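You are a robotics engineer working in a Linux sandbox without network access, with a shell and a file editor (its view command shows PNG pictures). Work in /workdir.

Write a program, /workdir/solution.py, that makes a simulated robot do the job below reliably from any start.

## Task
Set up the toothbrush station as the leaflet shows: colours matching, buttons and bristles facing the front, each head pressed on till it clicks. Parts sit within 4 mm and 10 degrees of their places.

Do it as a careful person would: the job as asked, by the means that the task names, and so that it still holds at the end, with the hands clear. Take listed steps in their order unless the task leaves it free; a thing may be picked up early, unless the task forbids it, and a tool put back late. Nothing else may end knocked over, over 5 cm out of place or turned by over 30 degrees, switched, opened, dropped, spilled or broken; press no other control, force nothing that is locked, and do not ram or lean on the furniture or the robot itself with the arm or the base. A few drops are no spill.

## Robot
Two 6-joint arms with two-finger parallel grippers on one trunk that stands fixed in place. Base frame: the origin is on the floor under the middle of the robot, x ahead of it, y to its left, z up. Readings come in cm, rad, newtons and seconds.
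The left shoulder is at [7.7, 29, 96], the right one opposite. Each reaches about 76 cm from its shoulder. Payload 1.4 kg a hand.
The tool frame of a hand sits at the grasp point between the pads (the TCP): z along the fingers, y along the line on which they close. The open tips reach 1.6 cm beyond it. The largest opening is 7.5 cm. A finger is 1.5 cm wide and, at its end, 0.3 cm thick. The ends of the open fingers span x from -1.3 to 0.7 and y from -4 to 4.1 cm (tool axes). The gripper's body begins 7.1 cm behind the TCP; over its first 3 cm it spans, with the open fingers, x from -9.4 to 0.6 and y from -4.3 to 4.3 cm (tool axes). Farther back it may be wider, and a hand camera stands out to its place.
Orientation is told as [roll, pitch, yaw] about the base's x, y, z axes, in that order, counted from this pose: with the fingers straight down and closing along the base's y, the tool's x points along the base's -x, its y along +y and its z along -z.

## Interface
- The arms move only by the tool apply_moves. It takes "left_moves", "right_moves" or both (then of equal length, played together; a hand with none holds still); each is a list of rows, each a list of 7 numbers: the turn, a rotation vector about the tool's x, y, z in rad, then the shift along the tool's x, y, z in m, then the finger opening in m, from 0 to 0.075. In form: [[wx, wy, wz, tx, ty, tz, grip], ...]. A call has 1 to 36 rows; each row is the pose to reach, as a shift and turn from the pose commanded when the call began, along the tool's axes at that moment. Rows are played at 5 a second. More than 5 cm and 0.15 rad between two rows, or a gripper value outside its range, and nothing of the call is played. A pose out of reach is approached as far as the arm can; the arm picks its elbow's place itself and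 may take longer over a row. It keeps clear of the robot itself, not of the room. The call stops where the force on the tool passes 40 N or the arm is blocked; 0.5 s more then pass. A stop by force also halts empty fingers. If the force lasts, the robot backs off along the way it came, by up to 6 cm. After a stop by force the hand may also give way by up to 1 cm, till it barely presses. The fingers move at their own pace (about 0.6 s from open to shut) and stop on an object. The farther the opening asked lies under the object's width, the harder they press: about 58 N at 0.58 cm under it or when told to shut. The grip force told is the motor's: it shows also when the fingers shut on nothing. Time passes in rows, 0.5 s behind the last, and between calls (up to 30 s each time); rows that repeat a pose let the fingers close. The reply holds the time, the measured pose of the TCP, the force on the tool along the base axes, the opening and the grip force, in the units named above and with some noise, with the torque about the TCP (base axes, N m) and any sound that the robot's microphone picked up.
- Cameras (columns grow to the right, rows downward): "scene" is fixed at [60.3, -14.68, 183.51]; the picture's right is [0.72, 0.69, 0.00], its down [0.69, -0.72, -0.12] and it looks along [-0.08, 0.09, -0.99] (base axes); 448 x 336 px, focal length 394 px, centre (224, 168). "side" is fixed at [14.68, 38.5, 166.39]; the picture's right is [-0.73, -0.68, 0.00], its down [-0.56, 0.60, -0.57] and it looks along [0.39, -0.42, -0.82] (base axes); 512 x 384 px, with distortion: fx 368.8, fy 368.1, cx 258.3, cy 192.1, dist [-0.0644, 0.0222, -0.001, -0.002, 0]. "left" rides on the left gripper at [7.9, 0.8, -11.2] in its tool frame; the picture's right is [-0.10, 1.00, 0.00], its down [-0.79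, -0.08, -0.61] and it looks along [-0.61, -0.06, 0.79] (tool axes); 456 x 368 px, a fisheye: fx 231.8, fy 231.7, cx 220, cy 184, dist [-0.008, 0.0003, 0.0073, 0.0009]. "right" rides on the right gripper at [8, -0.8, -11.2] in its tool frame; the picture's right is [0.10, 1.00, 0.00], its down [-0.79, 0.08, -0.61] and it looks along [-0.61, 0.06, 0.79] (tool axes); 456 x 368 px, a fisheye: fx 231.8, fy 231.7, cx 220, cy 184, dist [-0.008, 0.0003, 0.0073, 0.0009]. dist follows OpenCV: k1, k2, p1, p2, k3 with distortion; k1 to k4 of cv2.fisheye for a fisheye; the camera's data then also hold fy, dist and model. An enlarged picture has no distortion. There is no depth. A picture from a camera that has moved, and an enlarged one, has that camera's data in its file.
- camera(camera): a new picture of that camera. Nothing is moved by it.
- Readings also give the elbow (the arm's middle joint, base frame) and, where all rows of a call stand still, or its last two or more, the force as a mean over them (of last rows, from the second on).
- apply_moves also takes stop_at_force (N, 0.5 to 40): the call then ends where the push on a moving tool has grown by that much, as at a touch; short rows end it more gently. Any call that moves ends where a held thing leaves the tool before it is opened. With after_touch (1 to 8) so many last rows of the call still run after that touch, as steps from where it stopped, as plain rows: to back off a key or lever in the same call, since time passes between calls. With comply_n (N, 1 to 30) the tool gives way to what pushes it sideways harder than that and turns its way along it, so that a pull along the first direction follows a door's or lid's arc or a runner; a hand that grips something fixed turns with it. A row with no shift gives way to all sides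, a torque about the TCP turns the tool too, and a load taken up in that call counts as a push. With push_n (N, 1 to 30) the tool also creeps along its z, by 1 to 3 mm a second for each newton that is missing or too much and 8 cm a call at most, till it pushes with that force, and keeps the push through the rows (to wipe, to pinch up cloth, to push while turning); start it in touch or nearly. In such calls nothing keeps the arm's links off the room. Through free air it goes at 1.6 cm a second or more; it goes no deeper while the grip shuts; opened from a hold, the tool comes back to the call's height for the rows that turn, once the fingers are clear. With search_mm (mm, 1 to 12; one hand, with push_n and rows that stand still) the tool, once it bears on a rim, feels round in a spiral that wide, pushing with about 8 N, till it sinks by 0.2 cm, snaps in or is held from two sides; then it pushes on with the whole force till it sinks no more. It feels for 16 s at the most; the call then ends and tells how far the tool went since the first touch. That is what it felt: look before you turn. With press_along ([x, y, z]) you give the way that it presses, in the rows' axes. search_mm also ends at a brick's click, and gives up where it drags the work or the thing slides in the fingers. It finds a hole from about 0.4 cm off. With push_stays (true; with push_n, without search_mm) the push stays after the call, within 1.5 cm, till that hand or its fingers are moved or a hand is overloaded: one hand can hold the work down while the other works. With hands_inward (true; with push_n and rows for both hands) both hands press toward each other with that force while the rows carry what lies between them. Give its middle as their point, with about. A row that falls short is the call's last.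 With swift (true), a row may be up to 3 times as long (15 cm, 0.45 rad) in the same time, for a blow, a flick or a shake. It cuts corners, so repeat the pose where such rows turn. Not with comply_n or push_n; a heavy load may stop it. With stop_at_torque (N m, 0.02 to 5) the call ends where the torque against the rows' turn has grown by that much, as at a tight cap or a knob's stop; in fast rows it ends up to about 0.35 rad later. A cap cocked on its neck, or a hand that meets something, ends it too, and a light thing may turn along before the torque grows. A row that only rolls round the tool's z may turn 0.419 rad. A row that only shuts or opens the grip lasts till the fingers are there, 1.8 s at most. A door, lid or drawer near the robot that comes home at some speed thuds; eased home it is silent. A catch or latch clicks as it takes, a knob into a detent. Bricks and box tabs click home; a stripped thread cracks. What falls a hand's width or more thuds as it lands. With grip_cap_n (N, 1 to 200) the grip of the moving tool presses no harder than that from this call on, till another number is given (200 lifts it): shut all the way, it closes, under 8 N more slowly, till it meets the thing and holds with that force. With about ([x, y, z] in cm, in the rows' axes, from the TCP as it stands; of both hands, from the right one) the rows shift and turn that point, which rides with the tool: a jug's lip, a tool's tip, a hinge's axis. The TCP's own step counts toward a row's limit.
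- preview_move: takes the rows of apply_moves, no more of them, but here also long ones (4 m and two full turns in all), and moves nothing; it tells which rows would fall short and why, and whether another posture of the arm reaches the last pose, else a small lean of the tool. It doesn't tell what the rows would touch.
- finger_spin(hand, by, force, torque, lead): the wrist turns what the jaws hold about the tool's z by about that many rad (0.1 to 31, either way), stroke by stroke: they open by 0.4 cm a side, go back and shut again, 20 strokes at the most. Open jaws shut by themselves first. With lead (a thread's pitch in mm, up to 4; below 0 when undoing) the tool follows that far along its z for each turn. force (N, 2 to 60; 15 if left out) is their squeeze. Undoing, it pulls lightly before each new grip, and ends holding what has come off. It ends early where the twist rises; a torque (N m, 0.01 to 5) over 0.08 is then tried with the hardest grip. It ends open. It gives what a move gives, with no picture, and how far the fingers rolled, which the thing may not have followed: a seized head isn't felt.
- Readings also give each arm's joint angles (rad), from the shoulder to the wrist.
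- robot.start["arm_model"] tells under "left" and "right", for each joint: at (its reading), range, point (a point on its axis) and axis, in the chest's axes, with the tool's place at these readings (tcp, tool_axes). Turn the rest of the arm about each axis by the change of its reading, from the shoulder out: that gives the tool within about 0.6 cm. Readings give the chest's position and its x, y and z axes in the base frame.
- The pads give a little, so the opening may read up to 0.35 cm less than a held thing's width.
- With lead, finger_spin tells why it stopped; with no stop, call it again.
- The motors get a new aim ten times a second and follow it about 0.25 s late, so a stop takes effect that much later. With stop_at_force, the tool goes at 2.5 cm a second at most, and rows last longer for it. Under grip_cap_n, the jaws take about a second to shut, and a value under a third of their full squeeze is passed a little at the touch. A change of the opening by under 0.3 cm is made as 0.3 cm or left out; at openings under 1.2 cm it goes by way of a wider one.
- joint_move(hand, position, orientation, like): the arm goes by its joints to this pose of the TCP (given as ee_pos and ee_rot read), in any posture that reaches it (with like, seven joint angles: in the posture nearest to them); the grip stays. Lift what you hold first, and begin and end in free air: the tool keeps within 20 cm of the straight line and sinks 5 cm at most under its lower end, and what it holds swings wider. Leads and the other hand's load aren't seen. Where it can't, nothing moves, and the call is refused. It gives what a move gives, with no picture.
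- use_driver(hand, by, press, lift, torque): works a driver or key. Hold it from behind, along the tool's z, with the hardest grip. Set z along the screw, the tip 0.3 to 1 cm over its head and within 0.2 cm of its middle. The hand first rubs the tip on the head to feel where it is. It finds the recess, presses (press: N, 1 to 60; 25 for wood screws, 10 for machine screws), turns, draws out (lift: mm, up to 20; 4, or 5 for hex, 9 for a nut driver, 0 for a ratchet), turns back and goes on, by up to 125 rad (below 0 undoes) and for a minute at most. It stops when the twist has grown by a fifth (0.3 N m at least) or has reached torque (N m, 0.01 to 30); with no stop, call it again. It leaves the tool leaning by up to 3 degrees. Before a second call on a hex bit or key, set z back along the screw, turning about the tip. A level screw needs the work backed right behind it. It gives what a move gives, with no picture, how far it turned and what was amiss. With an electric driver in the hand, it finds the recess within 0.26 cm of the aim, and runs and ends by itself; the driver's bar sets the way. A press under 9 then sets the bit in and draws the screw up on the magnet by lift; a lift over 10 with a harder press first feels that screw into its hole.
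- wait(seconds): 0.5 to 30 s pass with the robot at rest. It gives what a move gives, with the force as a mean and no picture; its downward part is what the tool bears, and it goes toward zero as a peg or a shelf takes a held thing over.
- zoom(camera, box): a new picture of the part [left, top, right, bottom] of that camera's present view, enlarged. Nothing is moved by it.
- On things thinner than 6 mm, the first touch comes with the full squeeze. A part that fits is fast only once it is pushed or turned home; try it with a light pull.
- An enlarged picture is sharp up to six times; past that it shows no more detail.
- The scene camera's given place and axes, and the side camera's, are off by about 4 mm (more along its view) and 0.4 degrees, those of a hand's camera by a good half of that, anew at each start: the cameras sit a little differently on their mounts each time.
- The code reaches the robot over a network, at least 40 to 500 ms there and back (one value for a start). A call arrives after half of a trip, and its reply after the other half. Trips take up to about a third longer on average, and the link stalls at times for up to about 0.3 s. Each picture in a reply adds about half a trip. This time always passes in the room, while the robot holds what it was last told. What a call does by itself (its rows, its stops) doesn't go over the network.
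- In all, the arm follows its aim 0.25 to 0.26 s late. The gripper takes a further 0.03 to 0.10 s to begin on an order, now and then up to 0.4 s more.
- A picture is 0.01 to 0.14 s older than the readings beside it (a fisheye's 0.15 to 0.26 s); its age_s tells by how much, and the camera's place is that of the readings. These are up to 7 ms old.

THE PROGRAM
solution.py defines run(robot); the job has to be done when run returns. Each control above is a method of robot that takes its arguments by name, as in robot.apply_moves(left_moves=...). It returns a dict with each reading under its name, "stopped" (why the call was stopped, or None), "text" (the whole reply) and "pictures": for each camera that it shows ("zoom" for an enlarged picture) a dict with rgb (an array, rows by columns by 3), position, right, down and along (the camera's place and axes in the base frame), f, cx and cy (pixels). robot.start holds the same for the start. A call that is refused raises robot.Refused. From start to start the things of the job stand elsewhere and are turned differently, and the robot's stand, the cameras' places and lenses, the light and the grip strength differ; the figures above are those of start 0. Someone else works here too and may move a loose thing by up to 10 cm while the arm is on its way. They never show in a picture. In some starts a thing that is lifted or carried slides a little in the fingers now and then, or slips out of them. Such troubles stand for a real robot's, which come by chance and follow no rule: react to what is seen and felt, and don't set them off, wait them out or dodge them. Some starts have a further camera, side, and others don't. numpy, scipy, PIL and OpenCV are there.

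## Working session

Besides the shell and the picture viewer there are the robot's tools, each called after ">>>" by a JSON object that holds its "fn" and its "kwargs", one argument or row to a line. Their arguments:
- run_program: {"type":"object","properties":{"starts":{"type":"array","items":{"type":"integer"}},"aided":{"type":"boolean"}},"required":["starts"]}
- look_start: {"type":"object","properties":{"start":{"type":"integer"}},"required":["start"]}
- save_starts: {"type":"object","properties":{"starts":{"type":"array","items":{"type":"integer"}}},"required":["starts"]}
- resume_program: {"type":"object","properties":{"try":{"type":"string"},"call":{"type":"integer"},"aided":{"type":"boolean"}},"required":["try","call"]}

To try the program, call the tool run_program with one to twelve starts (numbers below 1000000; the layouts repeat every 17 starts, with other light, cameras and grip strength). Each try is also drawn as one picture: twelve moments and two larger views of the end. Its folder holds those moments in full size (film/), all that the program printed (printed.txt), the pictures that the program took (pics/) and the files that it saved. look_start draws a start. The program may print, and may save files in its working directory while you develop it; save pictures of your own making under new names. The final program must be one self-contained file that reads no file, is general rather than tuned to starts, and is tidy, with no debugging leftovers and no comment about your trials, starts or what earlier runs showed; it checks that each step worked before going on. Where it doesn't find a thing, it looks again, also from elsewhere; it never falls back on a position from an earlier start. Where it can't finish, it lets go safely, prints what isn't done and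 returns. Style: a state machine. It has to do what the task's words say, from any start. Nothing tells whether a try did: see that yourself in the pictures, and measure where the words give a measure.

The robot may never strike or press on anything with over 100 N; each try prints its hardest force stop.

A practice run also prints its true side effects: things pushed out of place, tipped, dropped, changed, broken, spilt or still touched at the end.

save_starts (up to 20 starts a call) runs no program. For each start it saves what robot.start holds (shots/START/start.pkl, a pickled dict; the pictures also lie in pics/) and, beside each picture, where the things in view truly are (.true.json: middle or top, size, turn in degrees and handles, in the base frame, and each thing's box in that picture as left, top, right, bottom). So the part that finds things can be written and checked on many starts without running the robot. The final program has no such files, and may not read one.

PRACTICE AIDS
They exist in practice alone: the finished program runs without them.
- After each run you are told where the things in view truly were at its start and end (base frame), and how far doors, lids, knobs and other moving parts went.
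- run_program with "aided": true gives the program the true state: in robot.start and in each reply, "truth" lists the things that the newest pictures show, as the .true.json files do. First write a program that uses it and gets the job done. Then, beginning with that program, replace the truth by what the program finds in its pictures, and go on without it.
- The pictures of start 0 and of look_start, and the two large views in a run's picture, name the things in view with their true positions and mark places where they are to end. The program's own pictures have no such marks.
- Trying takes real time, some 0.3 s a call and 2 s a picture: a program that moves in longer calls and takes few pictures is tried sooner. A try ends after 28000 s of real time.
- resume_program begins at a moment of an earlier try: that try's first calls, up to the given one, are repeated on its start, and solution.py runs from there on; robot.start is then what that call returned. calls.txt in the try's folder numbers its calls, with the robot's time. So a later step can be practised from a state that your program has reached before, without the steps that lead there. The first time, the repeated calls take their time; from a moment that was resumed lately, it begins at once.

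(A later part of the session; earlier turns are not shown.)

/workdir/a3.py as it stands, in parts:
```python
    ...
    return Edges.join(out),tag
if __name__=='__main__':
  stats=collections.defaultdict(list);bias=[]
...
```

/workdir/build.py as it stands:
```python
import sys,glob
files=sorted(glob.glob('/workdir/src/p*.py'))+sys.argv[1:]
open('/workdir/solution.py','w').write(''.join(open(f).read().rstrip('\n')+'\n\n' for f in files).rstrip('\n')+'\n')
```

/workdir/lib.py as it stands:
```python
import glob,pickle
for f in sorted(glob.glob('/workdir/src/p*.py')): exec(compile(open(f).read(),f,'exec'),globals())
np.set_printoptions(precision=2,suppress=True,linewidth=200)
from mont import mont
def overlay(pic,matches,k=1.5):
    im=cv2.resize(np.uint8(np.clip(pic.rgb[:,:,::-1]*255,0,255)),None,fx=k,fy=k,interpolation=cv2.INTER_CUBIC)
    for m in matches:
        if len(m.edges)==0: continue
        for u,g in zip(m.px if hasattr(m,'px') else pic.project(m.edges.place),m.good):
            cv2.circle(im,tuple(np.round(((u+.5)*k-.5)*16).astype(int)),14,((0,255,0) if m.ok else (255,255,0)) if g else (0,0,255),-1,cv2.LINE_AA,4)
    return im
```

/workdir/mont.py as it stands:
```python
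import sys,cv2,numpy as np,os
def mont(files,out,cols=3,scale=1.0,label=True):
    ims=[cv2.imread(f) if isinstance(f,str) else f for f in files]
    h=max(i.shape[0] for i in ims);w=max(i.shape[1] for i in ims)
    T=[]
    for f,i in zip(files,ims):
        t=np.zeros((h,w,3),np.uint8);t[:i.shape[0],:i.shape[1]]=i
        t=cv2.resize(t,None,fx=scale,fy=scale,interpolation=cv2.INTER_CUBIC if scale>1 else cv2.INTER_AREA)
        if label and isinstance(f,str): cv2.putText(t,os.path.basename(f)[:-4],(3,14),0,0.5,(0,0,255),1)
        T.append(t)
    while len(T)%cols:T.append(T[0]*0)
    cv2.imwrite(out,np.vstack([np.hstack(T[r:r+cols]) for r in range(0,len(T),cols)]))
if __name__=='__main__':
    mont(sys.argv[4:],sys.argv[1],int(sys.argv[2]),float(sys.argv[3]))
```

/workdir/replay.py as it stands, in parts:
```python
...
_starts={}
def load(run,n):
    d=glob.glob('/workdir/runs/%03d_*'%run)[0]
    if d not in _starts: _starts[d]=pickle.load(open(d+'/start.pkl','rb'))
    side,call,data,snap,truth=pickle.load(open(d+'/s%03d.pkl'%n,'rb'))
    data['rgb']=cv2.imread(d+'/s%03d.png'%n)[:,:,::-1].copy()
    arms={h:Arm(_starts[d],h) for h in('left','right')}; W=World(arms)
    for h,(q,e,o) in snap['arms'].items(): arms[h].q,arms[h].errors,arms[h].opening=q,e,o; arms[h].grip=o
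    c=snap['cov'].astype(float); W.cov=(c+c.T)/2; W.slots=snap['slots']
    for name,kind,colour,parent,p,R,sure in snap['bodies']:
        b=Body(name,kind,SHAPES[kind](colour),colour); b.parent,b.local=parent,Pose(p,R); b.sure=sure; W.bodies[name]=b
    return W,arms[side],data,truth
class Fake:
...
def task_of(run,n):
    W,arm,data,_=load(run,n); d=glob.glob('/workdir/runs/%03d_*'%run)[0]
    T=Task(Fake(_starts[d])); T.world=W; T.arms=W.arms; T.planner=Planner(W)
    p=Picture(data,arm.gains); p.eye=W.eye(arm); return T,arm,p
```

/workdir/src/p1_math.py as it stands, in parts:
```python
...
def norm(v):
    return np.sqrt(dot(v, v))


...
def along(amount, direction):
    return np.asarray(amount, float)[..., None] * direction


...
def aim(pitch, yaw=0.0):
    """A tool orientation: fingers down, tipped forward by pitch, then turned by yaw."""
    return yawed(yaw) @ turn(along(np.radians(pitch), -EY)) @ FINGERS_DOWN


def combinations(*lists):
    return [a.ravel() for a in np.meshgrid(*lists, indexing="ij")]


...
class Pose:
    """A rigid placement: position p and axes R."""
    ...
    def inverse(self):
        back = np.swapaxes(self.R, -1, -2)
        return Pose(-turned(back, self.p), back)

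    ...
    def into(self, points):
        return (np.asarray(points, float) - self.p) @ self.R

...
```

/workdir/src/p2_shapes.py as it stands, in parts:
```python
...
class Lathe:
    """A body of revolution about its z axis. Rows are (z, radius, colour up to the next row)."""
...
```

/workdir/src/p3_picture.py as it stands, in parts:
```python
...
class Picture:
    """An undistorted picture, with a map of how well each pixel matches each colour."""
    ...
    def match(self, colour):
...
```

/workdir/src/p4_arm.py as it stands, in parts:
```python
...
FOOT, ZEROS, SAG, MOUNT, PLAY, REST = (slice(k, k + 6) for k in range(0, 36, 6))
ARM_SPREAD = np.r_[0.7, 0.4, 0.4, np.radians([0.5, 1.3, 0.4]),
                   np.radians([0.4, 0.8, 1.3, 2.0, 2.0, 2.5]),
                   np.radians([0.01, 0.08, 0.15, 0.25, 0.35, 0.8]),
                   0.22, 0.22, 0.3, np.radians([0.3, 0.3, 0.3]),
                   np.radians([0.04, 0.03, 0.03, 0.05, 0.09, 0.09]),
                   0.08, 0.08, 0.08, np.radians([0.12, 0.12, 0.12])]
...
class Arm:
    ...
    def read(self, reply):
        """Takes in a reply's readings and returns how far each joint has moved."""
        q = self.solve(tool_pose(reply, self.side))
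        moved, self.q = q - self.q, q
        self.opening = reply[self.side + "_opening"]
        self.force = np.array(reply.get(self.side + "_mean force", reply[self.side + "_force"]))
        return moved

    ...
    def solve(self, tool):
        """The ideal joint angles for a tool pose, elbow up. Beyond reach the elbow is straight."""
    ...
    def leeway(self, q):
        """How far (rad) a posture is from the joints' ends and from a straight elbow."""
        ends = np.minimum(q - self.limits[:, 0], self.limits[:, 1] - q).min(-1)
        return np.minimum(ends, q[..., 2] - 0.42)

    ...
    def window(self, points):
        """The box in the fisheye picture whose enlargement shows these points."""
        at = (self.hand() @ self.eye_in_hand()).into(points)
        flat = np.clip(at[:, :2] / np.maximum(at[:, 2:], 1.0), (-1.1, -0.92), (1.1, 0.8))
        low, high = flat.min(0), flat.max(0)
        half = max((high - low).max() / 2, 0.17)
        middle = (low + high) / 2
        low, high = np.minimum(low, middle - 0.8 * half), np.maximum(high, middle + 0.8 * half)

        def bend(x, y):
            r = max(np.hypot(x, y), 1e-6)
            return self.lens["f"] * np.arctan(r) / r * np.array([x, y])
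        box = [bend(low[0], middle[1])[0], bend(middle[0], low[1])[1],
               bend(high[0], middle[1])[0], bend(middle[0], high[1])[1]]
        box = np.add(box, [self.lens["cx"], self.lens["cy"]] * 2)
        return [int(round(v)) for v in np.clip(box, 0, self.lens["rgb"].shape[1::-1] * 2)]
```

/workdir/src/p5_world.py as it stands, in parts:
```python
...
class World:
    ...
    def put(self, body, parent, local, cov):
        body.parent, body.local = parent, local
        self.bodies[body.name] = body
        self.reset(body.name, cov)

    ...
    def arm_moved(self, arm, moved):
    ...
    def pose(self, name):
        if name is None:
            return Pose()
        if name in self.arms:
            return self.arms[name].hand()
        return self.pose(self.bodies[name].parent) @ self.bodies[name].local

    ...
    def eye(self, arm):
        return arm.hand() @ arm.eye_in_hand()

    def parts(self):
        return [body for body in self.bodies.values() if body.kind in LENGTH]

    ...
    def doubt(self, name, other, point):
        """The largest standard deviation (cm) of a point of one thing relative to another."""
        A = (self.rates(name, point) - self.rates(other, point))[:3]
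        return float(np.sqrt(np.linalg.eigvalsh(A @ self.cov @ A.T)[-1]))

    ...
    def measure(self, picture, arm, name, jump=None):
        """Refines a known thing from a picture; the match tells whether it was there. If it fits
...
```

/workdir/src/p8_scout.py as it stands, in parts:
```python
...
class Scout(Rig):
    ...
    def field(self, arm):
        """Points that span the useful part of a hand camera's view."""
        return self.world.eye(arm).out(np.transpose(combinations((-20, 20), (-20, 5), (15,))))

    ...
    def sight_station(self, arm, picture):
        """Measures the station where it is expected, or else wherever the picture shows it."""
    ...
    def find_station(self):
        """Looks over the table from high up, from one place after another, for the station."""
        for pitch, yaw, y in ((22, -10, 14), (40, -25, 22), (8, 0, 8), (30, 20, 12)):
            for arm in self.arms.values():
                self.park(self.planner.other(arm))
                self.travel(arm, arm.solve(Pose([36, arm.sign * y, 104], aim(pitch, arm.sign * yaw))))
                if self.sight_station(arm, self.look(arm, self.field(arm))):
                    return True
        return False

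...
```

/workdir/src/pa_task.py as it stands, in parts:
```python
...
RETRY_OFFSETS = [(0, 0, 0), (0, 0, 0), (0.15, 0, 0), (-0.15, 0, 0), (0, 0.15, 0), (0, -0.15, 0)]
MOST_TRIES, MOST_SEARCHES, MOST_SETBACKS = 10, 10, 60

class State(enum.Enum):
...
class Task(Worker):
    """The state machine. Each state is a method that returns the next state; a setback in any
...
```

View /workdir/tmp/m.png

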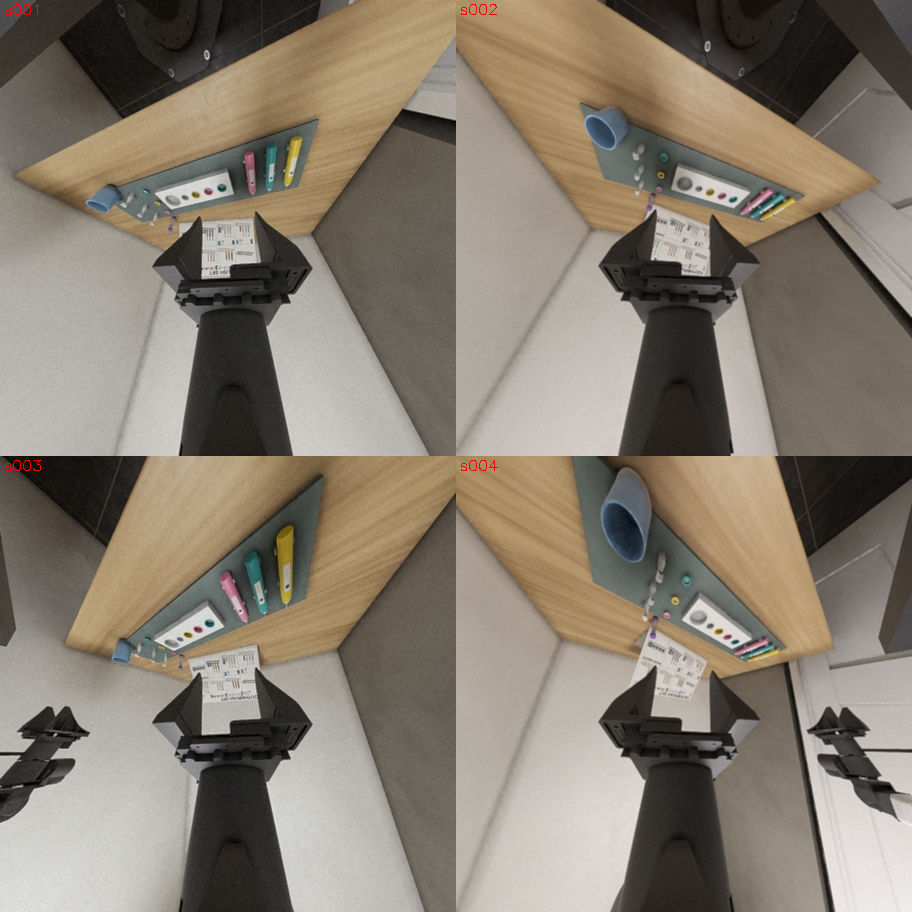

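```bash
cd /workdir; python3 - <<'EOF'
s=open('src/p4_arm.py').read()
a=s.index("        flat = np.clip(at[:, :2] / np.maximum(at[:, 2:], 1.0)")
s=s[:a]+'''        flat = np.clip(at[:, :2] / np.maximum(at[:, 2:], 1.0), (-1.2, -1.1), (1.2, 0.8))
        middle = (flat.min(0) + flat.max(0)) / 2
        half = np.maximum(np.ptp(flat, axis=0) / 2, 0.6 * max(np.ptp(flat, axis=0).max() / 2, 0.25))
        corners = middle + half * np.array([[(-1, -1), (-1, 1)], [(1, -1), (1, 1)]])
        radius = np.maximum(norm(corners), 1e-6)
        bent = along(self.lens["f"] * np.arctan(radius) / radius, corners) + (self.lens["cx"], self.lens["cy"])
        box = [bent[0, :, 0].max(), bent[:, 0, 1].max(), bent[1, :, 0].min(), bent[:, 1, 1].min()]
        return [int(round(v)) for v in np.clip(box, 0, self.lens["rgb"].shape[1::-1] * 2)]
'''
open('src/p4_arm.py','w').write(s)
s=open('src/p8_scout.py').read()
s=s.replace("combinations((-20, 20), (-20, 5), (15,))","combinations((-16, 16), (-15, 3), (15,))")
s=s.replace("((22, -10, 14), (40, -25, 22), (8, 0, 8), (30, 20, 12))","((25, -10, 14), (40, -25, 22), (45, 0, 10), (30, 20, 16))")
open('src/p8_scout.py','w').write(s)
EOF
cat > t1.py <<'EOF'
from replay import *
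T,arm,p=task_of(14,1)
for arm in T.arms.values():
  for pitch,yaw,y in ((25, -10, 14), (40, -25, 22), (45, 0, 10), (30, 20, 16)):
    q=arm.solve(Pose([36, arm.sign * y, 104], aim(pitch, arm.sign * yaw))); print(arm.leeway(q),q)
print(arm.window(T.field(arm)))
EOF
python3 t1.py; sed -i 's/MOST_SETBACKS = 10, 10, 60/MOST_SETBACKS = 10, 10, 40/' src/pa_task.py
cat > x5.py <<'EOF'
Task.plan=lambda self: State.END
MOST_SETBACKS=3
EOF
python3 build.py dev.py x5.py
```

```text
0.40407857919535295 [0.52 0.06 1.54 1.13 1.71 0.32]
0.7286956219525045 [ 0.21 -0.3   1.94  0.81  1.42 -0.18]
0.73392602551133 [ 0.75 -0.08  1.79  0.8   2.08  0.59]
0.34550121268120804 [0.54 0.03 1.57 1.19 1.97 0.82]
0.40412491772864434 [0.52 0.06 1.54 1.13 1.71 0.31]
0.728293547055993 [ 0.21 -0.3   1.94  0.81  1.42 -0.18]
0.7342206607291881 [ 0.75 -0.08  1.79  0.8   2.07  0.58]
0.34591426385833457 [0.54 0.03 1.57 1.19 1.97 0.82]
[57, 25, 383, 226]
```

>>> {"fn": "run_program", "kwargs": {
  "starts": [9]
}}

```text
start 9: the program ran to its end; ended at 190 s after 78 calls; force stops 0; side effects: none; picture: runs/015_start9/film.png
truly, at the start (base frame, cm): toothbrush handle middle [48.0, 26.4, 77.0], turned -90.0 degrees; name ring middle [42.0, -19.5, 76.5], turned -90.0 degrees; toothbrush handle middle [48.0, 20.2, 77.0], turned -90.0 degrees; name ring middle [54.0, -19.5, 76.5], turned -90.0 degrees; toothbrush handle middle [48.0, 32.6, 77.0], turned -90.0 degrees; name ring middle [48.0, -19.5, 76.5], turned -90.0 degrees; sand timer middle [60.3, -21.7, 78.3], turned -4.0 degrees; rinsing beaker middle [38.6, -32.1, 79.6], turned 14.0 degrees; brush head middle [53.8, -26.0, 78.9], turned -80.0 degrees; brush head middle [47.8, -26.0, 78.9], turned -98.0 degrees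; brush head middle [41.8, -26.0, 78.9], turned -86.0 degrees; toothbrush station middle [47.0, -1.0, 76.7], turned -90.0 degrees; toothbrush board middle [48.0, -1.0, 75.4], turned -90.0 degrees
truly, at the end (base frame, cm): toothbrush handle middle [48.0, 26.4, 77.0], turned -90.0 degrees; name ring middle [42.0, -19.5, 76.5], turned -90.0 degrees; toothbrush handle middle [48.0, 20.2, 77.0], turned -90.0 degrees; name ring middle [54.0, -19.5, 76.5], turned -90.0 degrees; toothbrush handle middle [48.0, 32.6, 77.0], turned -90.0 degrees; name ring middle [48.0, -19.5, 76.5], turned -90.0 degrees; sand timer middle [60.3, -21.7, 78.3], turned -4.0 degrees; rinsing beaker middle [38.6, -32.1, 79.6], turned 14.0 degrees; brush head middle [53.8, -26.0, 78.9], turned -80.0 degrees; brush head middle [47.8, -26.0, 78.9], turned -98.0 degrees; brush head middle [41.8, -26.0, 78.9], turned -86.0 degrees; toothbrush station middle [47.0, -1.0, 76.7], turned -90.0 degrees; toothbrush board middle [48.0, -1.0, 75.4], turned -90.0 degrees; bathroom door middle [0.0, 66.9, 99.9], turned to 0.0 degrees (shut 0.0, open 100.0)
truly, parts that move: bathroom door turns from 0 (shut) to 100 (open) degrees: 0 at the start, 0 to 0 on the way, 0 at the end
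Not done: teal handle, pink handle, yellow handle, ring for the teal handle, ring for the pink handle, ring for the yellow handle, head for the teal handle, head for the pink handle, head for the yellow handle, timer, beaker
```

```bash
cd /workdir; grep -v "^  #" runs/015*/log.txt | cut -c1-300; python3 mont.py tmp/m.png 6 0.45 $(ls runs/015*/v*.jpg | head -24)
```

```text
== SURVEY #0  cpu0 real0
v001 #3 l f212 hand 0.27 0.76 station:0.90/0/83 *board:1.00/2/57 
v002 #5 l f212 hand 0.50 2.09 *station:0.99/3/71 board:0.97/2/36 
v003 #6 l f380 hand 0.15 0.32 *station:1.00/1/126 board:1.00/2/37 
v004 #8 l f212 hand 0.60 3.26 *station:1.00/3/58 board:0.84/2/32 
v005 #9 l f437 hand 0.13 0.23 *station:1.00/2/30 board:1.00/3/36 
v006 #11 l f212 hand 0.22 0.21 *station:0.91/4/70 board:0.94/1/47 
v007 #12 l f405 hand 0.05 0.09 *station:0.96/3/113 board:0.98/1/57 
v008 #14 l f212 hand 0.11 0.17 *station:0.88/2/78 board:0.91/2/44 
v009 #15 l f441 hand 0.00 0.00 *station:0.00/0/0 board:0.56/2/16 
v010 #17 l f212 hand 0.16 0.29 *station:1.00/1/57 board:0.97/1/34 
v011 #18 l f395 hand 0.03 0.05 *station:0.92/1/36 board:1.00/1/26 
v016 #27 r f212 hand 0.30 0.49 station:0.96/1/76 *board:0.98/3/43 
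v017 #28 r f403 hand 0.07 0.27 *station:0.96/2/120 board:0.98/2/56 
v018 #30 r f212 hand 0.18 0.18 *station:0.95/2/77 board:0.95/2/41 
v019 #31 r f444 hand 0.20 0.13 *station:0.00/0/0 board:0.92/2/13 
v020 #33 r f212 hand 0.33 0.81 *station:1.00/2/29 board:1.00/2/27 
v021 #34 r f393 hand 0.03 0.09 *station:1.00/2/22 board:0.96/1/24 
    beaker False [ 37.7  -32.27  80.94] [-0.  0.  1.] [ 0.79 -0.62 -0.  ]
    tH False [46.47 26.04 77.32] [1.   0.01 0.  ] [-0.01  1.    0.08]
    pH False [46.66 20.43 77.17] [ 1. -0.  0.] [0.   0.21 0.98]
    yH False [44.7  32.1  77.19] [-1.   -0.01  0.  ] [ 0.   -0.74  0.67]
    timer False [ 59.24 -21.73  78.45] [-0.  0.  1.] [-0.99 -0.16  0.  ]
    ring-t False [ 41.05 -19.49  76.41] [-0.35 -0.37  0.86] [0.32 0.82 0.48]
    ring-p False [ 53.07 -19.53  76.79] [-0.  0.  1.] [0.96 0.28 0.  ]
    ring-y False [ 46.87 -19.6   76.94] [-0.56 -0.03  0.83] [-0.7   0.55 -0.46]
    head-t False [ 40.98 -26.15  79.78] [-0.  0.  1.] [ 0.99 -0.15 -0.  ]
    head-p False [ 46.93 -26.08  78.63] [-0.  0.  1.] [-1.   -0.04  0.  ]
    head-y False [ 53.03 -26.04  78.9 ] [-0.  0.  1.] [-0.98 -0.19  0.  ]
    table [ 0.   0.  74.1] 6.678512377789048e-06
    station [46.05 -1.05 78.29] 0.06430368009989706
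    board [47.03 -1.05 75.29] 0.11546808170913891
    leaflet [69.23 -1.   74.09] -9.884531750558907
== SEARCH #34 tH cpu18 real38
v022 #37 l f370 hand 0.23 0.47 board:0.94/2/51 *tH:0.73/1/164 pH:0.80/1/114 yH:0.50/2/94 tH d[ 3.07  0.63 -1.21]
    tH True [46.65 26.12 77.29] [1.   0.   0.01] [ 0.02 -0.01 -1.  ]
== SEARCH #37 pH cpu20 real45
v023 #39 l f375 hand 0.24 0.12 station:0.85/4/48 board:1.00/2/53 *pH:0.74/1/176 tH:0.76/2/141 yH:0.56/2/82 pH d[ 1.43 -3.09 -0.39]
    pH True [46.69 20.13 77.07] [1.   0.   0.01] [ 0.01 -0.01 -1.  ]
== SEARCH #39 yH cpu22 real48
v024 #41 l f378 hand 0.64 0.22 station:0.99/2/102 board:0.95/3/63 *yH:0.78/3/172 tH:0.67/1/142 pH:0.64/1/109 yH d[19.29  4.22 -0.01]
    yH True [46.18 32.47 77.09] [1. 0. 0.] [ 0.   -0.11 -0.99]
== SEARCH #41 ring-t cpu24 real54
v025 #44 r f1004 hand 0.43 0.22 station:1.00/0/21 *ring-t:0.98/4/59 ring-y:0.84/1/19 head-t:1.00/2/27 ring-t d[-5.95  0.76  4.06]
v026 #46 r f1183 hand 0.29 0.12 *ring-t:0.98/3/61 ring-y:0.98/4/55 ring-t d[ 0.04 -0.3  -0.08]
v027 #49 l f1450 hand 0.18 0.37 board:1.00/3/31 *ring-t:0.97/2/59 ring-y:0.53/1/19 head-t:0.96/3/57 head-p:0.77/1/60 head-y:1.00/1/40 ring-t d[-6.99  6.17  1.2 ]
    ring-t True [ 40.12 -18.81  77.06] [ 0.03 -0.04  1.  ] [0.41 0.91 0.02]
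== SEARCH #49 ring-p cpu25 real64
v028 #52 r f993 hand 0.22 0.22 board:1.00/1/19 *ring-p:1.00/1/58 timer:0.50/1/42 ring-p d[-4.08  0.44  1.39]
v029 #54 r f1093 hand 0.13 0.14 board:1.00/1/17 *ring-p:0.73/1/48 head-y:0.50/2/101 ring-p d[ 2.72 -0.69 -0.3 ]
v030 #57 l f1372 hand 0.19 0.09 station:1.00/1/25 board:1.00/1/49 *ring-p:1.00/1/59 head-y:0.96/1/57 ring-p d[-0.7   6.22  1.63]
    ring-p True [ 52.99 -18.94  77.21] [-0.01 -0.02  1.  ] [0.96 0.28 0.01]
== SEARCH #57 ring-y cpu27 real74
v031 #60 r f1023 hand 0.11 0.40 station:1.00/2/29 *ring-y:0.63/3/43 head-p:0.63/2/111 ring-y d[ 2.44  0.79 -1.49]
v032 #62 r f999 hand 0.15 0.16 station:1.00/1/13 board:1.00/1/9 *ring-y:1.00/2/58 ring-p:0.98/3/47 ring-y d[-0.06  0.64 -0.5 ]
    ring-y True [ 47.06 -19.43  76.96] [-0.03 -0.    1.  ] [-0.84  0.54 -0.02]
== SEARCH #62 head-t cpu28 real80
v033 #64 r f656 hand 0.13 0.36 board:1.00/1/12 *head-t:0.97/2/111 beaker:0.99/4/92 timer:0.90/1/21 ring-p:1.00/3/23 ring-y:1.00/1/27 head-p:0.76/3/62 head-y:0.87/3/53 head-t d[ 2.45  2.03 -7.41]
v034 #66 r f702 hand 0.18 0.18 board:1.00/2/36 *head-t:0.96/2/108 beaker:0.67/2/60 head-p:0.85/1/71 head-t d[-1.95  0.35  1.12]
    head-t True [ 41.02 -25.93  79.29] [ 0.01 -0.01  1.  ] [ 1.    0.06 -0.01]
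== SEARCH #66 head-p cpu32 real88
v035 #68 r f672 hand 0.22 0.17 board:1.00/3/40 *head-p:0.96/1/94 beaker:0.86/3/37 head-t:0.95/3/59 head-y:0.90/1/98 head-p d[0.79 0.57 3.99]
v036 #70 r f667 hand 0.12 0.27 *head-p:0.93/2/120 beaker:0.91/3/92 timer:0.79/1/24 ring-p:1.00/1/25 ring-y:1.00/0/22 head-t:0.94/2/107 head-y:0.78/1/65 head-p d[-0.05  1.12  0.79]
    head-p True [ 47.   -25.95  79.32] [ 0.01 -0.01  1.  ] [ 0.99 -0.14 -0.01]
== SEARCH #70 head-y cpu36 real95
v037 #72 r f656 hand 0.08 0.20 board:1.00/1/52 *head-y:0.98/1/92 ring-p:1.00/1/14 head-p:0.98/2/63 head-y d[ 0.85 -1.8   0.45]
v038 #74 r f670 hand 0.09 0.11 board:1.00/1/13 *head-y:0.96/3/118 timer:0.82/1/44 ring-p:1.00/0/21 head-p:0.92/2/113 head-y d[-1.22  3.57  1.79]
    head-y True [ 52.98 -25.87  79.29] [ 0.01 -0.01  1.  ] [ 0.98  0.18 -0.01]
== SEARCH #74 timer cpu40 real103
v039 #76 r f582 hand 0.15 0.14 board:1.00/1/13 *timer:0.80/1/69 ring-p:0.95/1/40 head-y:0.96/2/101 timer d[ 2.62  2.39 -1.02]
    timer True [ 59.45 -21.54  78.47] [0.02 0.   1.  ] [-0.99 -0.16  0.02]
== SEARCH #76 beaker cpu40 real105
v040 #78 r f493 hand 0.03 0.25 board:0.96/2/26 *beaker:0.81/4/185 ring-p:0.93/2/15 ring-y:1.00/2/12 head-t:0.96/3/72 head-p:0.89/2/62 head-y:0.94/2/50 beaker d[  0.97   0.81 -13.39]
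    beaker True [ 37.79 -32.19  79.73] [-0.02  0.    1.  ] [ 0.79 -0.62  0.01]
real 106.89915800094604 cpu 41.344855314
```

View /workdir/tmp/m.png

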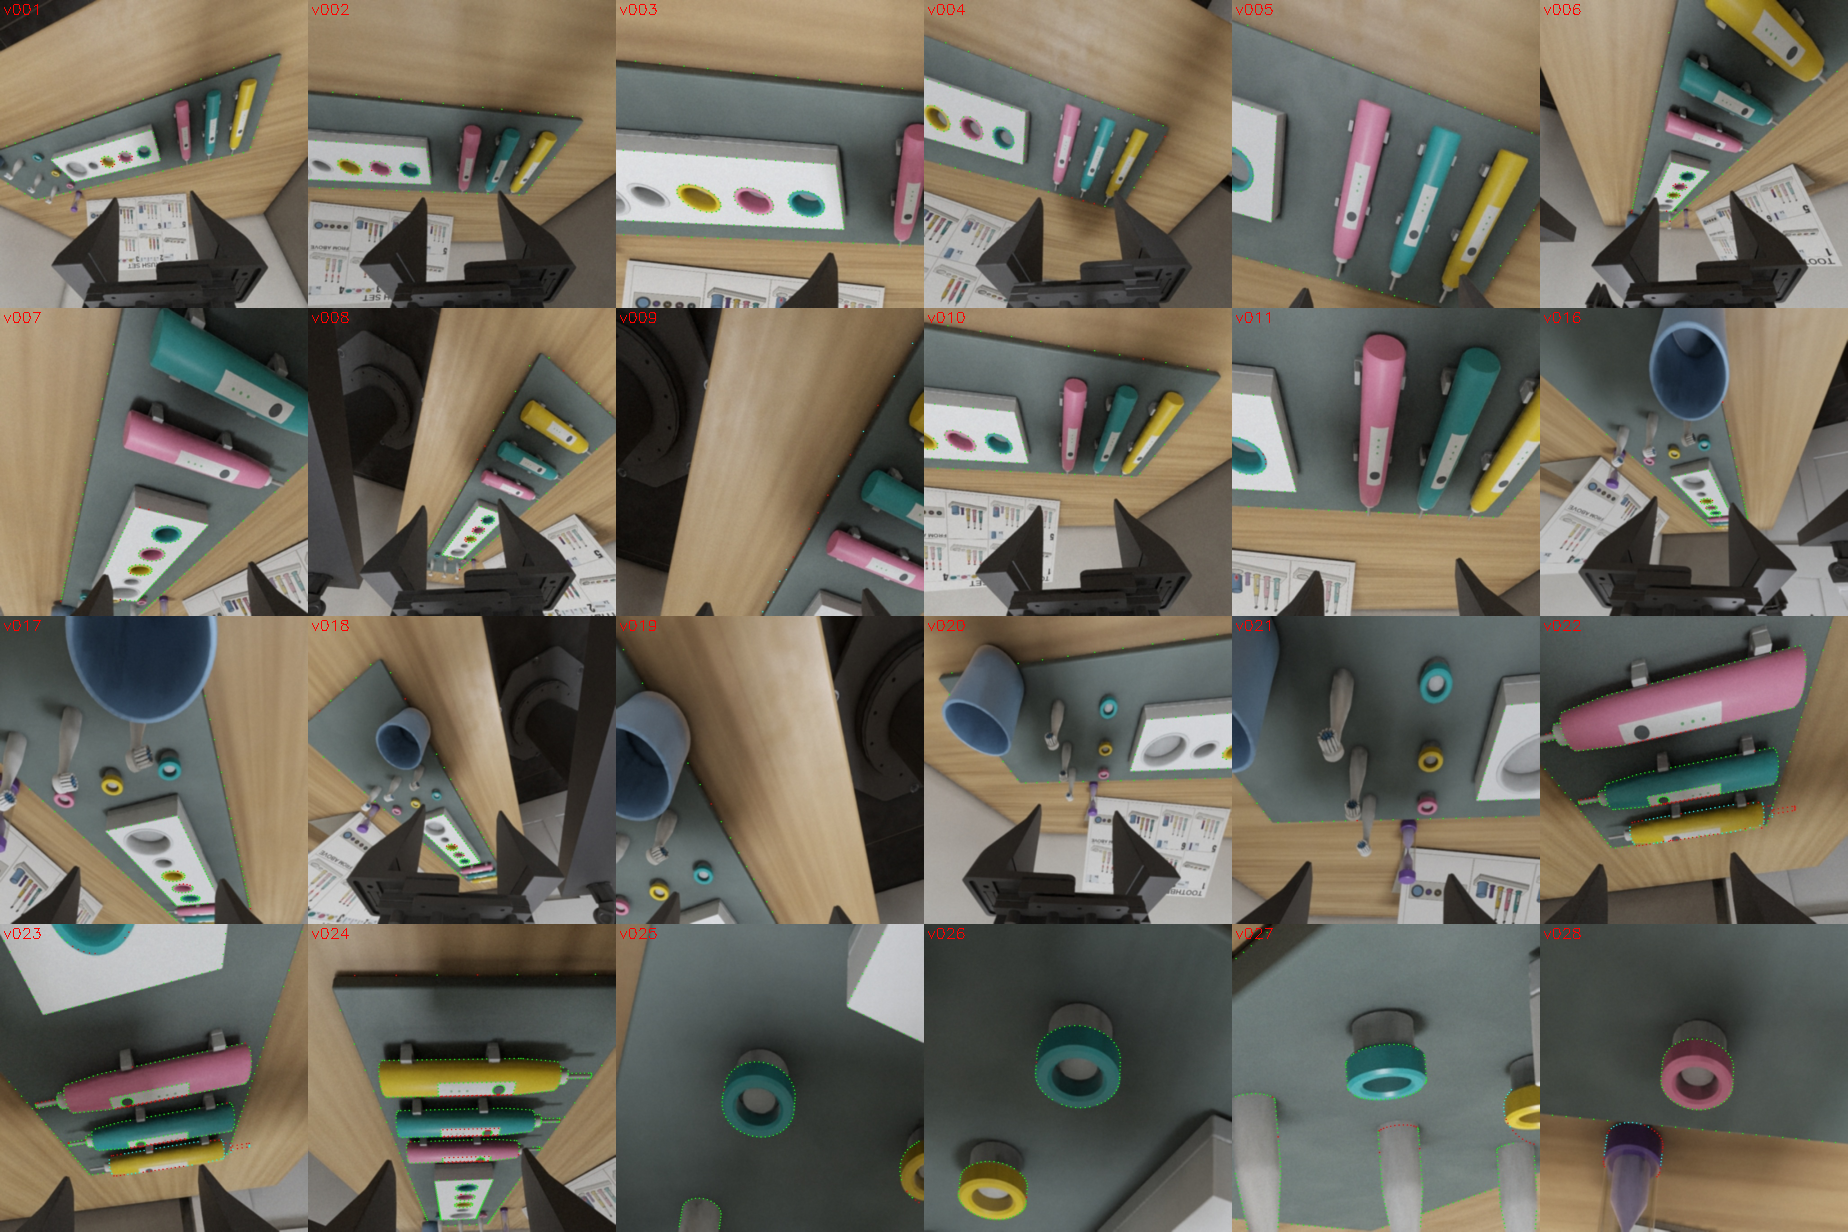

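```bash
cd /workdir; d=runs/015_start9; python3 mont.py tmp/m.png 3 0.9 $d/v022.jpg $d/v023.jpg $d/v024.jpg $d/s012.png $d/s013.png $d/s014.png; cat f1.py
```

```text
from replay import *
import sys
def fit(make,P,views,steps,free=None):
    D=[]
    for run,n,name in views:
        W,arm,data,_=load(run,n); p=Picture(data,arm.gains); p.eye=W.eye(arm); b=W.bodies[name]; A=W.seen_rates(name,arm)
        prior=A@W.cov@A.T+spread(.03,1.); m=W.match(p,b,W.pose(name),prior)
        D.append([W,p,b,m.middle@Pose(-b.middle),prior])
    def cost(P,refit=False):
        tot=0
        for d in D:
            W,p,b,pose,prior=d; b.shape=make(b.colour,P); b.solids=[x for x in b.shape if x.solid]
            for it in range(2):
                e,_=W.visible_edges(p,b,pose); o,sh,fi,rate=p.find_edges(e,5); mid=pose.out(b.middle); J=np.c_[rate,cross(e.place-mid,rate)]; x=np.zeros(6)
                for g in (4,2,1.5):
                    w=sh*fi/(1+((o-J@x)/g)**2); x=np.linalg.solve((J.T*w)@J+np.linalg.inv(prior),(J.T*w)@o)
                if not refit: break
                pose=d[3]=(pose@Pose(b.middle)).nudged(x)@Pose(-b.middle)
            r=o-J@x; tot+=np.mean(np.where(sh*fi>.3,np.log1p((r/.7)**2),3))
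        return tot/len(D)
    P=np.array(P,float); best=cost(P,True); print(best,P)
    for st in steps:
        for i in free or range(len(P)):
            for sg in(1,-1):
                while True:
                    Q=P.copy(); Q[i]+=sg*st*(4 if P[i]>2 and i in BIG else 1); c=cost(Q)
                    if c<best: best,P=c,Q
                    else: break
        best=cost(P,True); print('%.3f'%best,P.round(3).tolist())
BIG=(1,3)
fit(lambda c,P:head_shape(P),(0.7, 2.2, 0.33, 5.4, 6.6, 0.66, 0.3, 0.3, 1.1, 0.6, 0.36),[(13,n,'head 0') for n in(11,15,16,24,25,26,29,30,31)]+[(12,33,'head 1'),(12,34,'head 0'),(12,32,'head 1'),(13,17,'head 0')],(.04,.02,.01,.01))
fit(ring_shape,(1.02,.08,.8),[(13,18,'teal ring'),(12,22,'teal ring'),(12,23,'teal ring'),(12,22,'yellow ring'),(12,27,'yellow ring'),(11,28,'teal ring'),(11,28,'yellow ring')],(.02,.01,.005))
def hs(c,P):
    r,k,z1,r2,rc,rs,pw,p0,p1,px,bz,br,bx=P
    def panel(step):
        corners=[(-px,y,z) for y,z in((-pw,p0),(pw,p0),(pw,p1),(-pw,p1))]
        return Edges.join([straight_edge(a,b,i,c,step) for a,b,i in zip(corners,corners[1:]+corners[:1],(EZ,-EY,-EZ,EY))]+[disc_edge(Pose([-bx,0,bz],FRONT),br,'white',step/2,True)])
    return [Lathe([(0,0,c),(0,r-k,c),(k,r,c),(z1,r,c),(13.4,r2,c),(13.5,r2-.1,c),(13.5,rc,'pale'),(14.2,rc,'pale'),(14.3,rc-.1,'pale'),(14.3,rs,'any'),(16.3,rs,'any'),(16.3,0,None)]),Print(panel,-EX)]
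BIG=(2,)
fit(hs,(1.3,.1,10.1,1.06,.6,.185,.68,4.25,10.08,1.3,8.83,.45,1.3),[(13,21,'yellow handle'),(13,22,'yellow handle'),(13,23,'yellow handle'),(11,11,'yellow handle'),(11,12,'yellow handle'),(11,15,'yellow handle'),(11,17,'yellow handle'),(11,26,'yellow handle'),(11,27,'yellow handle'),(12,27,'yellow handle'),(12,28,'yellow handle'),(11,11,'teal handle')],(.04,.02,.01))
```

View /workdir/tmp/m.png

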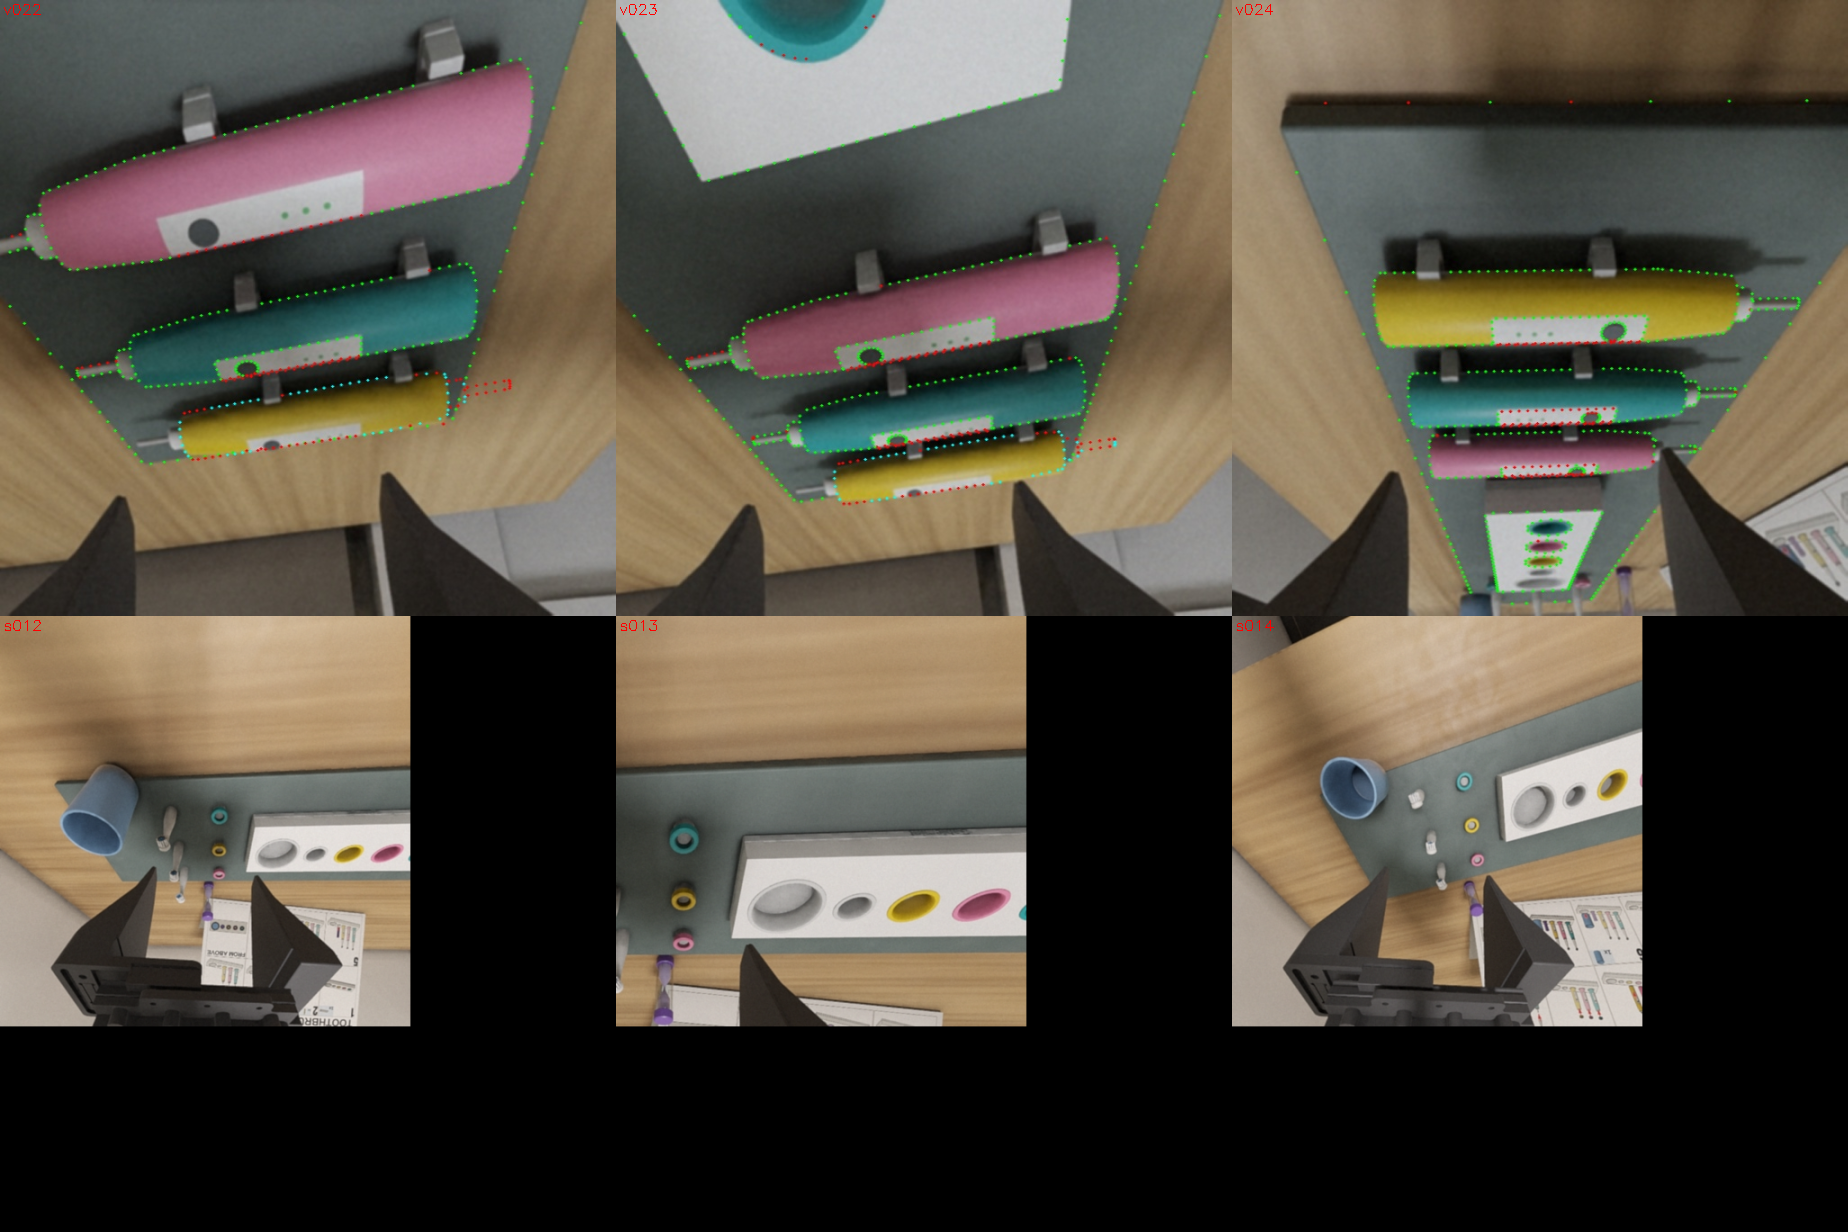

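```bash
cd /workdir; cat > seq.py <<'EOF'
from replay import *
import sys,re
def short(n):
    w=n.split(); return w[0]+'-'+w[3][0] if len(w)>3 else w[0][0]+'H' if len(w)==2 else n
def seq(run,first_part,last,verbose=False):
    d=glob.glob('/workdir/runs/%03d_*'%run)[0]; load(run,1); T=Task(Fake(_starts[d])); W=T.world
    stars={int(l[1:4]):re.findall(r'\*([\w-]+):',l) for l in open(d+'/log.txt') if re.match(r'v\d\d\d',l)}
    for n in range(1,last+1):
        V,a,data,_=load(run,n); arm=T.arms[a.side]
        for h,x in V.arms.items():
            W.arm_moved(T.arms[h],x.q-T.arms[h].q); T.arms[h].q,T.arms[h].opening=x.q,x.opening
        p=Picture(data,arm.gains); p.eye=W.eye(arm)
        if n<first_part: T.sight_station(arm,p); continue
        if n==first_part:
            for b in V.parts():
                W.put(b,'table',W.pose('table').inverse()@W.pose('station')@V.pose('station').inverse()@V.pose(b.name),V.cov[V.slots[b.name],V.slots[b.name]])
        names=[b.name for b in W.parts() if short(b.name) in stars[n]]
        M=T.measure(arm,p,names)
        for k,m in zip(names,M):
            W.bodies[k].sure|=m.clear
            if verbose: print(n,short(k),'%.2f %.1f'%(m.quality,m.surprise),W.pose('station').into(W.middle(k)),'%.2f'%W.doubt(k,'station',W.middle(k)))
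    return T
TRUE={'tH':(1,27.4,-1.2),'pH':(1,21.2,-1.2),'yH':(1,33.6,-1.2),'ring-t':(-5,-18.5,-1.7),'ring-y':(1,-18.5,-1.7),'ring-p':(7,-18.5,-1.7)}
def report(T):
    W=T.world
    for b in W.parts():
        p=W.pose('station').into(W.middle(b.name)); t=TRUE.get(short(b.name))
        if b.kind=='head': t=(round((p[0]-1)/6)*6+1,-25,0.6)
        if t: print('  ',short(b.name),10*(p-t),'%.1f'%(10*W.doubt(b.name,'station',W.middle(b.name))))
    for a in T.arms.values(): print(a.side,'mount',a.errors[MOUNT][:3],np.degrees(a.errors[MOUNT][3:]),'z',np.round(a.errors/ARM_SPREAD,1)[:18])
if __name__=='__main__':
    report(seq(*map(int,sys.argv[1:4]),True))
EOF
python3 seq.py 15 22 40
```

```text
Traceback (most recent call last):
  File "/workdir/seq.py", line 32, in <module>
    report(seq(*map(int,sys.argv[1:4]),True))
           ~~~^^^^^^^^^^^^^^^^^^^^^^^^^^^^^^
  File "/workdir/seq.py", line 6, in seq
    d=glob.glob('/workdir/runs/%03d_*'%run)[0]; load(run,1); T=Task(Fake(_starts[d])); W=T.world
                                                                         ^^^^^^^
NameError: name '_starts' is not defined
```

```bash
cd /workdir; sed -i 's/_starts/STARTS/g' replay.py seq.py; python3 seq.py 15 22 40
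```

```text
22 tH 0.73 0.6 [ 0.77 27.15 -1.12] 0.09
23 pH 0.74 1.6 [ 0.88 21.15 -1.17] 0.07
24 yH 0.78 3.4 [ 0.88 33.55 -1.15] 0.09
25 ring-t 0.98 4.4 [ -5.05 -18.31  -1.47] 0.20
26 ring-t 0.98 2.5 [ -5.05 -18.34  -1.48] 0.12
27 ring-t 0.95 2.0 [ -5.77 -17.73  -1.35] 0.22
28 ring-p 1.00 1.3 [  6.73 -18.5   -1.53] 0.17
29 ring-p 0.72 2.5 [  6.99 -18.5   -1.73] 0.12
30 ring-p 0.96 1.5 [  6.98 -18.42  -1.7 ] 0.09
31 ring-y 0.60 4.1 [  1.06 -18.49  -1.57] 0.27
32 ring-y 1.00 1.8 [  1.05 -18.42  -1.63] 0.05
33 head-t 0.97 2.3 [ -4.88 -24.86   0.77] 0.17
34 head-t 0.96 1.3 [ -5.   -24.84   0.85] 0.06
35 head-p 0.97 1.7 [  1.02 -24.98   0.65] 0.28
36 head-p 0.95 2.2 [  1.03 -24.87   0.74] 0.05
37 head-y 0.98 0.7 [  7.13 -25.21   0.49] 0.28
38 head-y 0.96 3.4 [  7.01 -24.84   0.69] 0.04
39 timer 0.78 0.7 [ 13.61 -20.5   -0.21] 0.12
40 beaker 0.81 2.3 [ -8.08 -30.99   1.3 ] 0.09
   tH [-1.17 -0.74  0.1 ] 0.4
   pH [-1.06 -0.37  0.25] 0.3
   yH [-1.26 -0.37  0.49] 0.8
   ring-t [-7.31  7.65  3.36] 2.2
   ring-p [-0.2   0.6   0.13] 0.3
   ring-y [0.26 0.47 0.43] 0.4
   head-t [1.21 0.93 1.5 ] 0.4
   head-p [0.96 1.09 1.23] 0.4
   head-y [0.27 1.43 0.86] 0.4
left mount [-0.14  0.05 -0.13] [ 0.01  0.34 -0.06] z [-0.5  0.1  0.4  0.2 -1.1  0.7 -0.7  1.3  0.2  0.8 -0.8  0.1  0.   0.1  0.8  1.4  2.8  0.3]
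right mount [-0.18 -0.04  0.17] [-0.22 -0.2   0.03] z [ 0.1 -1.  -0.4 -0.6 -1.3 -0.4 -0.4 -0.2  0.4  1.  -1.3 -1.3  0.   1.   0.3  1.   2.9  0.5]
```

```bash
cd /workdir; cat > t1.py <<'EOF'
import seq,replay,lib
from seq import *
for r,k in ((1.035,.12),(1.05,.12),(1.05,.15)):
    replay.SHAPES['ring']=lambda c:[Lathe([(0, 0, c), (0, r-k, c), (k, r, c), (0.8-k, r, c), (0.8, r-k, c), (0.8, 0, None)])]
    print(r,k); seq(15,22,32,True)
EOF
python3 t1.py | grep -v "H "
```

```text
1.035 0.12
25 ring-t 0.98 4.2 [ -5.03 -18.43  -1.61] 0.20
26 ring-t 0.98 1.5 [ -5.03 -18.42  -1.57] 0.12
27 ring-t 0.91 3.1 [ -5.04 -18.48  -1.71] 0.07
28 ring-p 1.00 0.9 [  6.88 -18.57  -1.67] 0.17
29 ring-p 0.69 1.4 [  7.01 -18.54  -1.76] 0.12
30 ring-p 0.98 1.0 [  7.   -18.49  -1.74] 0.09
31 ring-y 0.60 3.1 [  1.06 -18.42  -1.65] 0.39
32 ring-y 1.00 0.4 [  0.92 -18.46  -1.58] 0.17
1.05 0.12
25 ring-t 0.98 4.1 [ -5.01 -18.55  -1.74] 0.20
26 ring-t 0.98 0.9 [ -5.02 -18.49  -1.66] 0.12
27 ring-t 0.90 3.1 [ -5.04 -18.51  -1.73] 0.07
28 ring-p 1.00 0.8 [  6.98 -18.57  -1.77] 0.17
29 ring-p 0.70 1.1 [  7.03 -18.53  -1.8 ] 0.12
30 ring-p 1.00 0.6 [  7.   -18.54  -1.77] 0.09
31 ring-y 0.63 3.2 [  1.06 -18.34  -1.74] 0.37
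32 ring-y 1.00 1.5 [  1.02 -18.47  -1.68] 0.05
1.05 0.15
25 ring-t 0.98 3.2 [ -5.03 -18.46  -1.62] 0.24
26 ring-t 0.97 2.5 [ -5.04 -18.43  -1.58] 0.13
27 ring-t 0.91 3.2 [ -5.04 -18.49  -1.72] 0.07
28 ring-p 1.00 1.4 [  6.96 -18.56  -1.74] 0.17
29 ring-p 0.65 1.2 [  7.01 -18.52  -1.77] 0.12
30 ring-p 0.96 0.9 [  7.   -18.51  -1.75] 0.09
31 ring-y 0.61 4.2 [  1.06 -18.51  -1.58] 0.27
32 ring-y 0.98 1.6 [  1.03 -18.46  -1.66] 0.05
```

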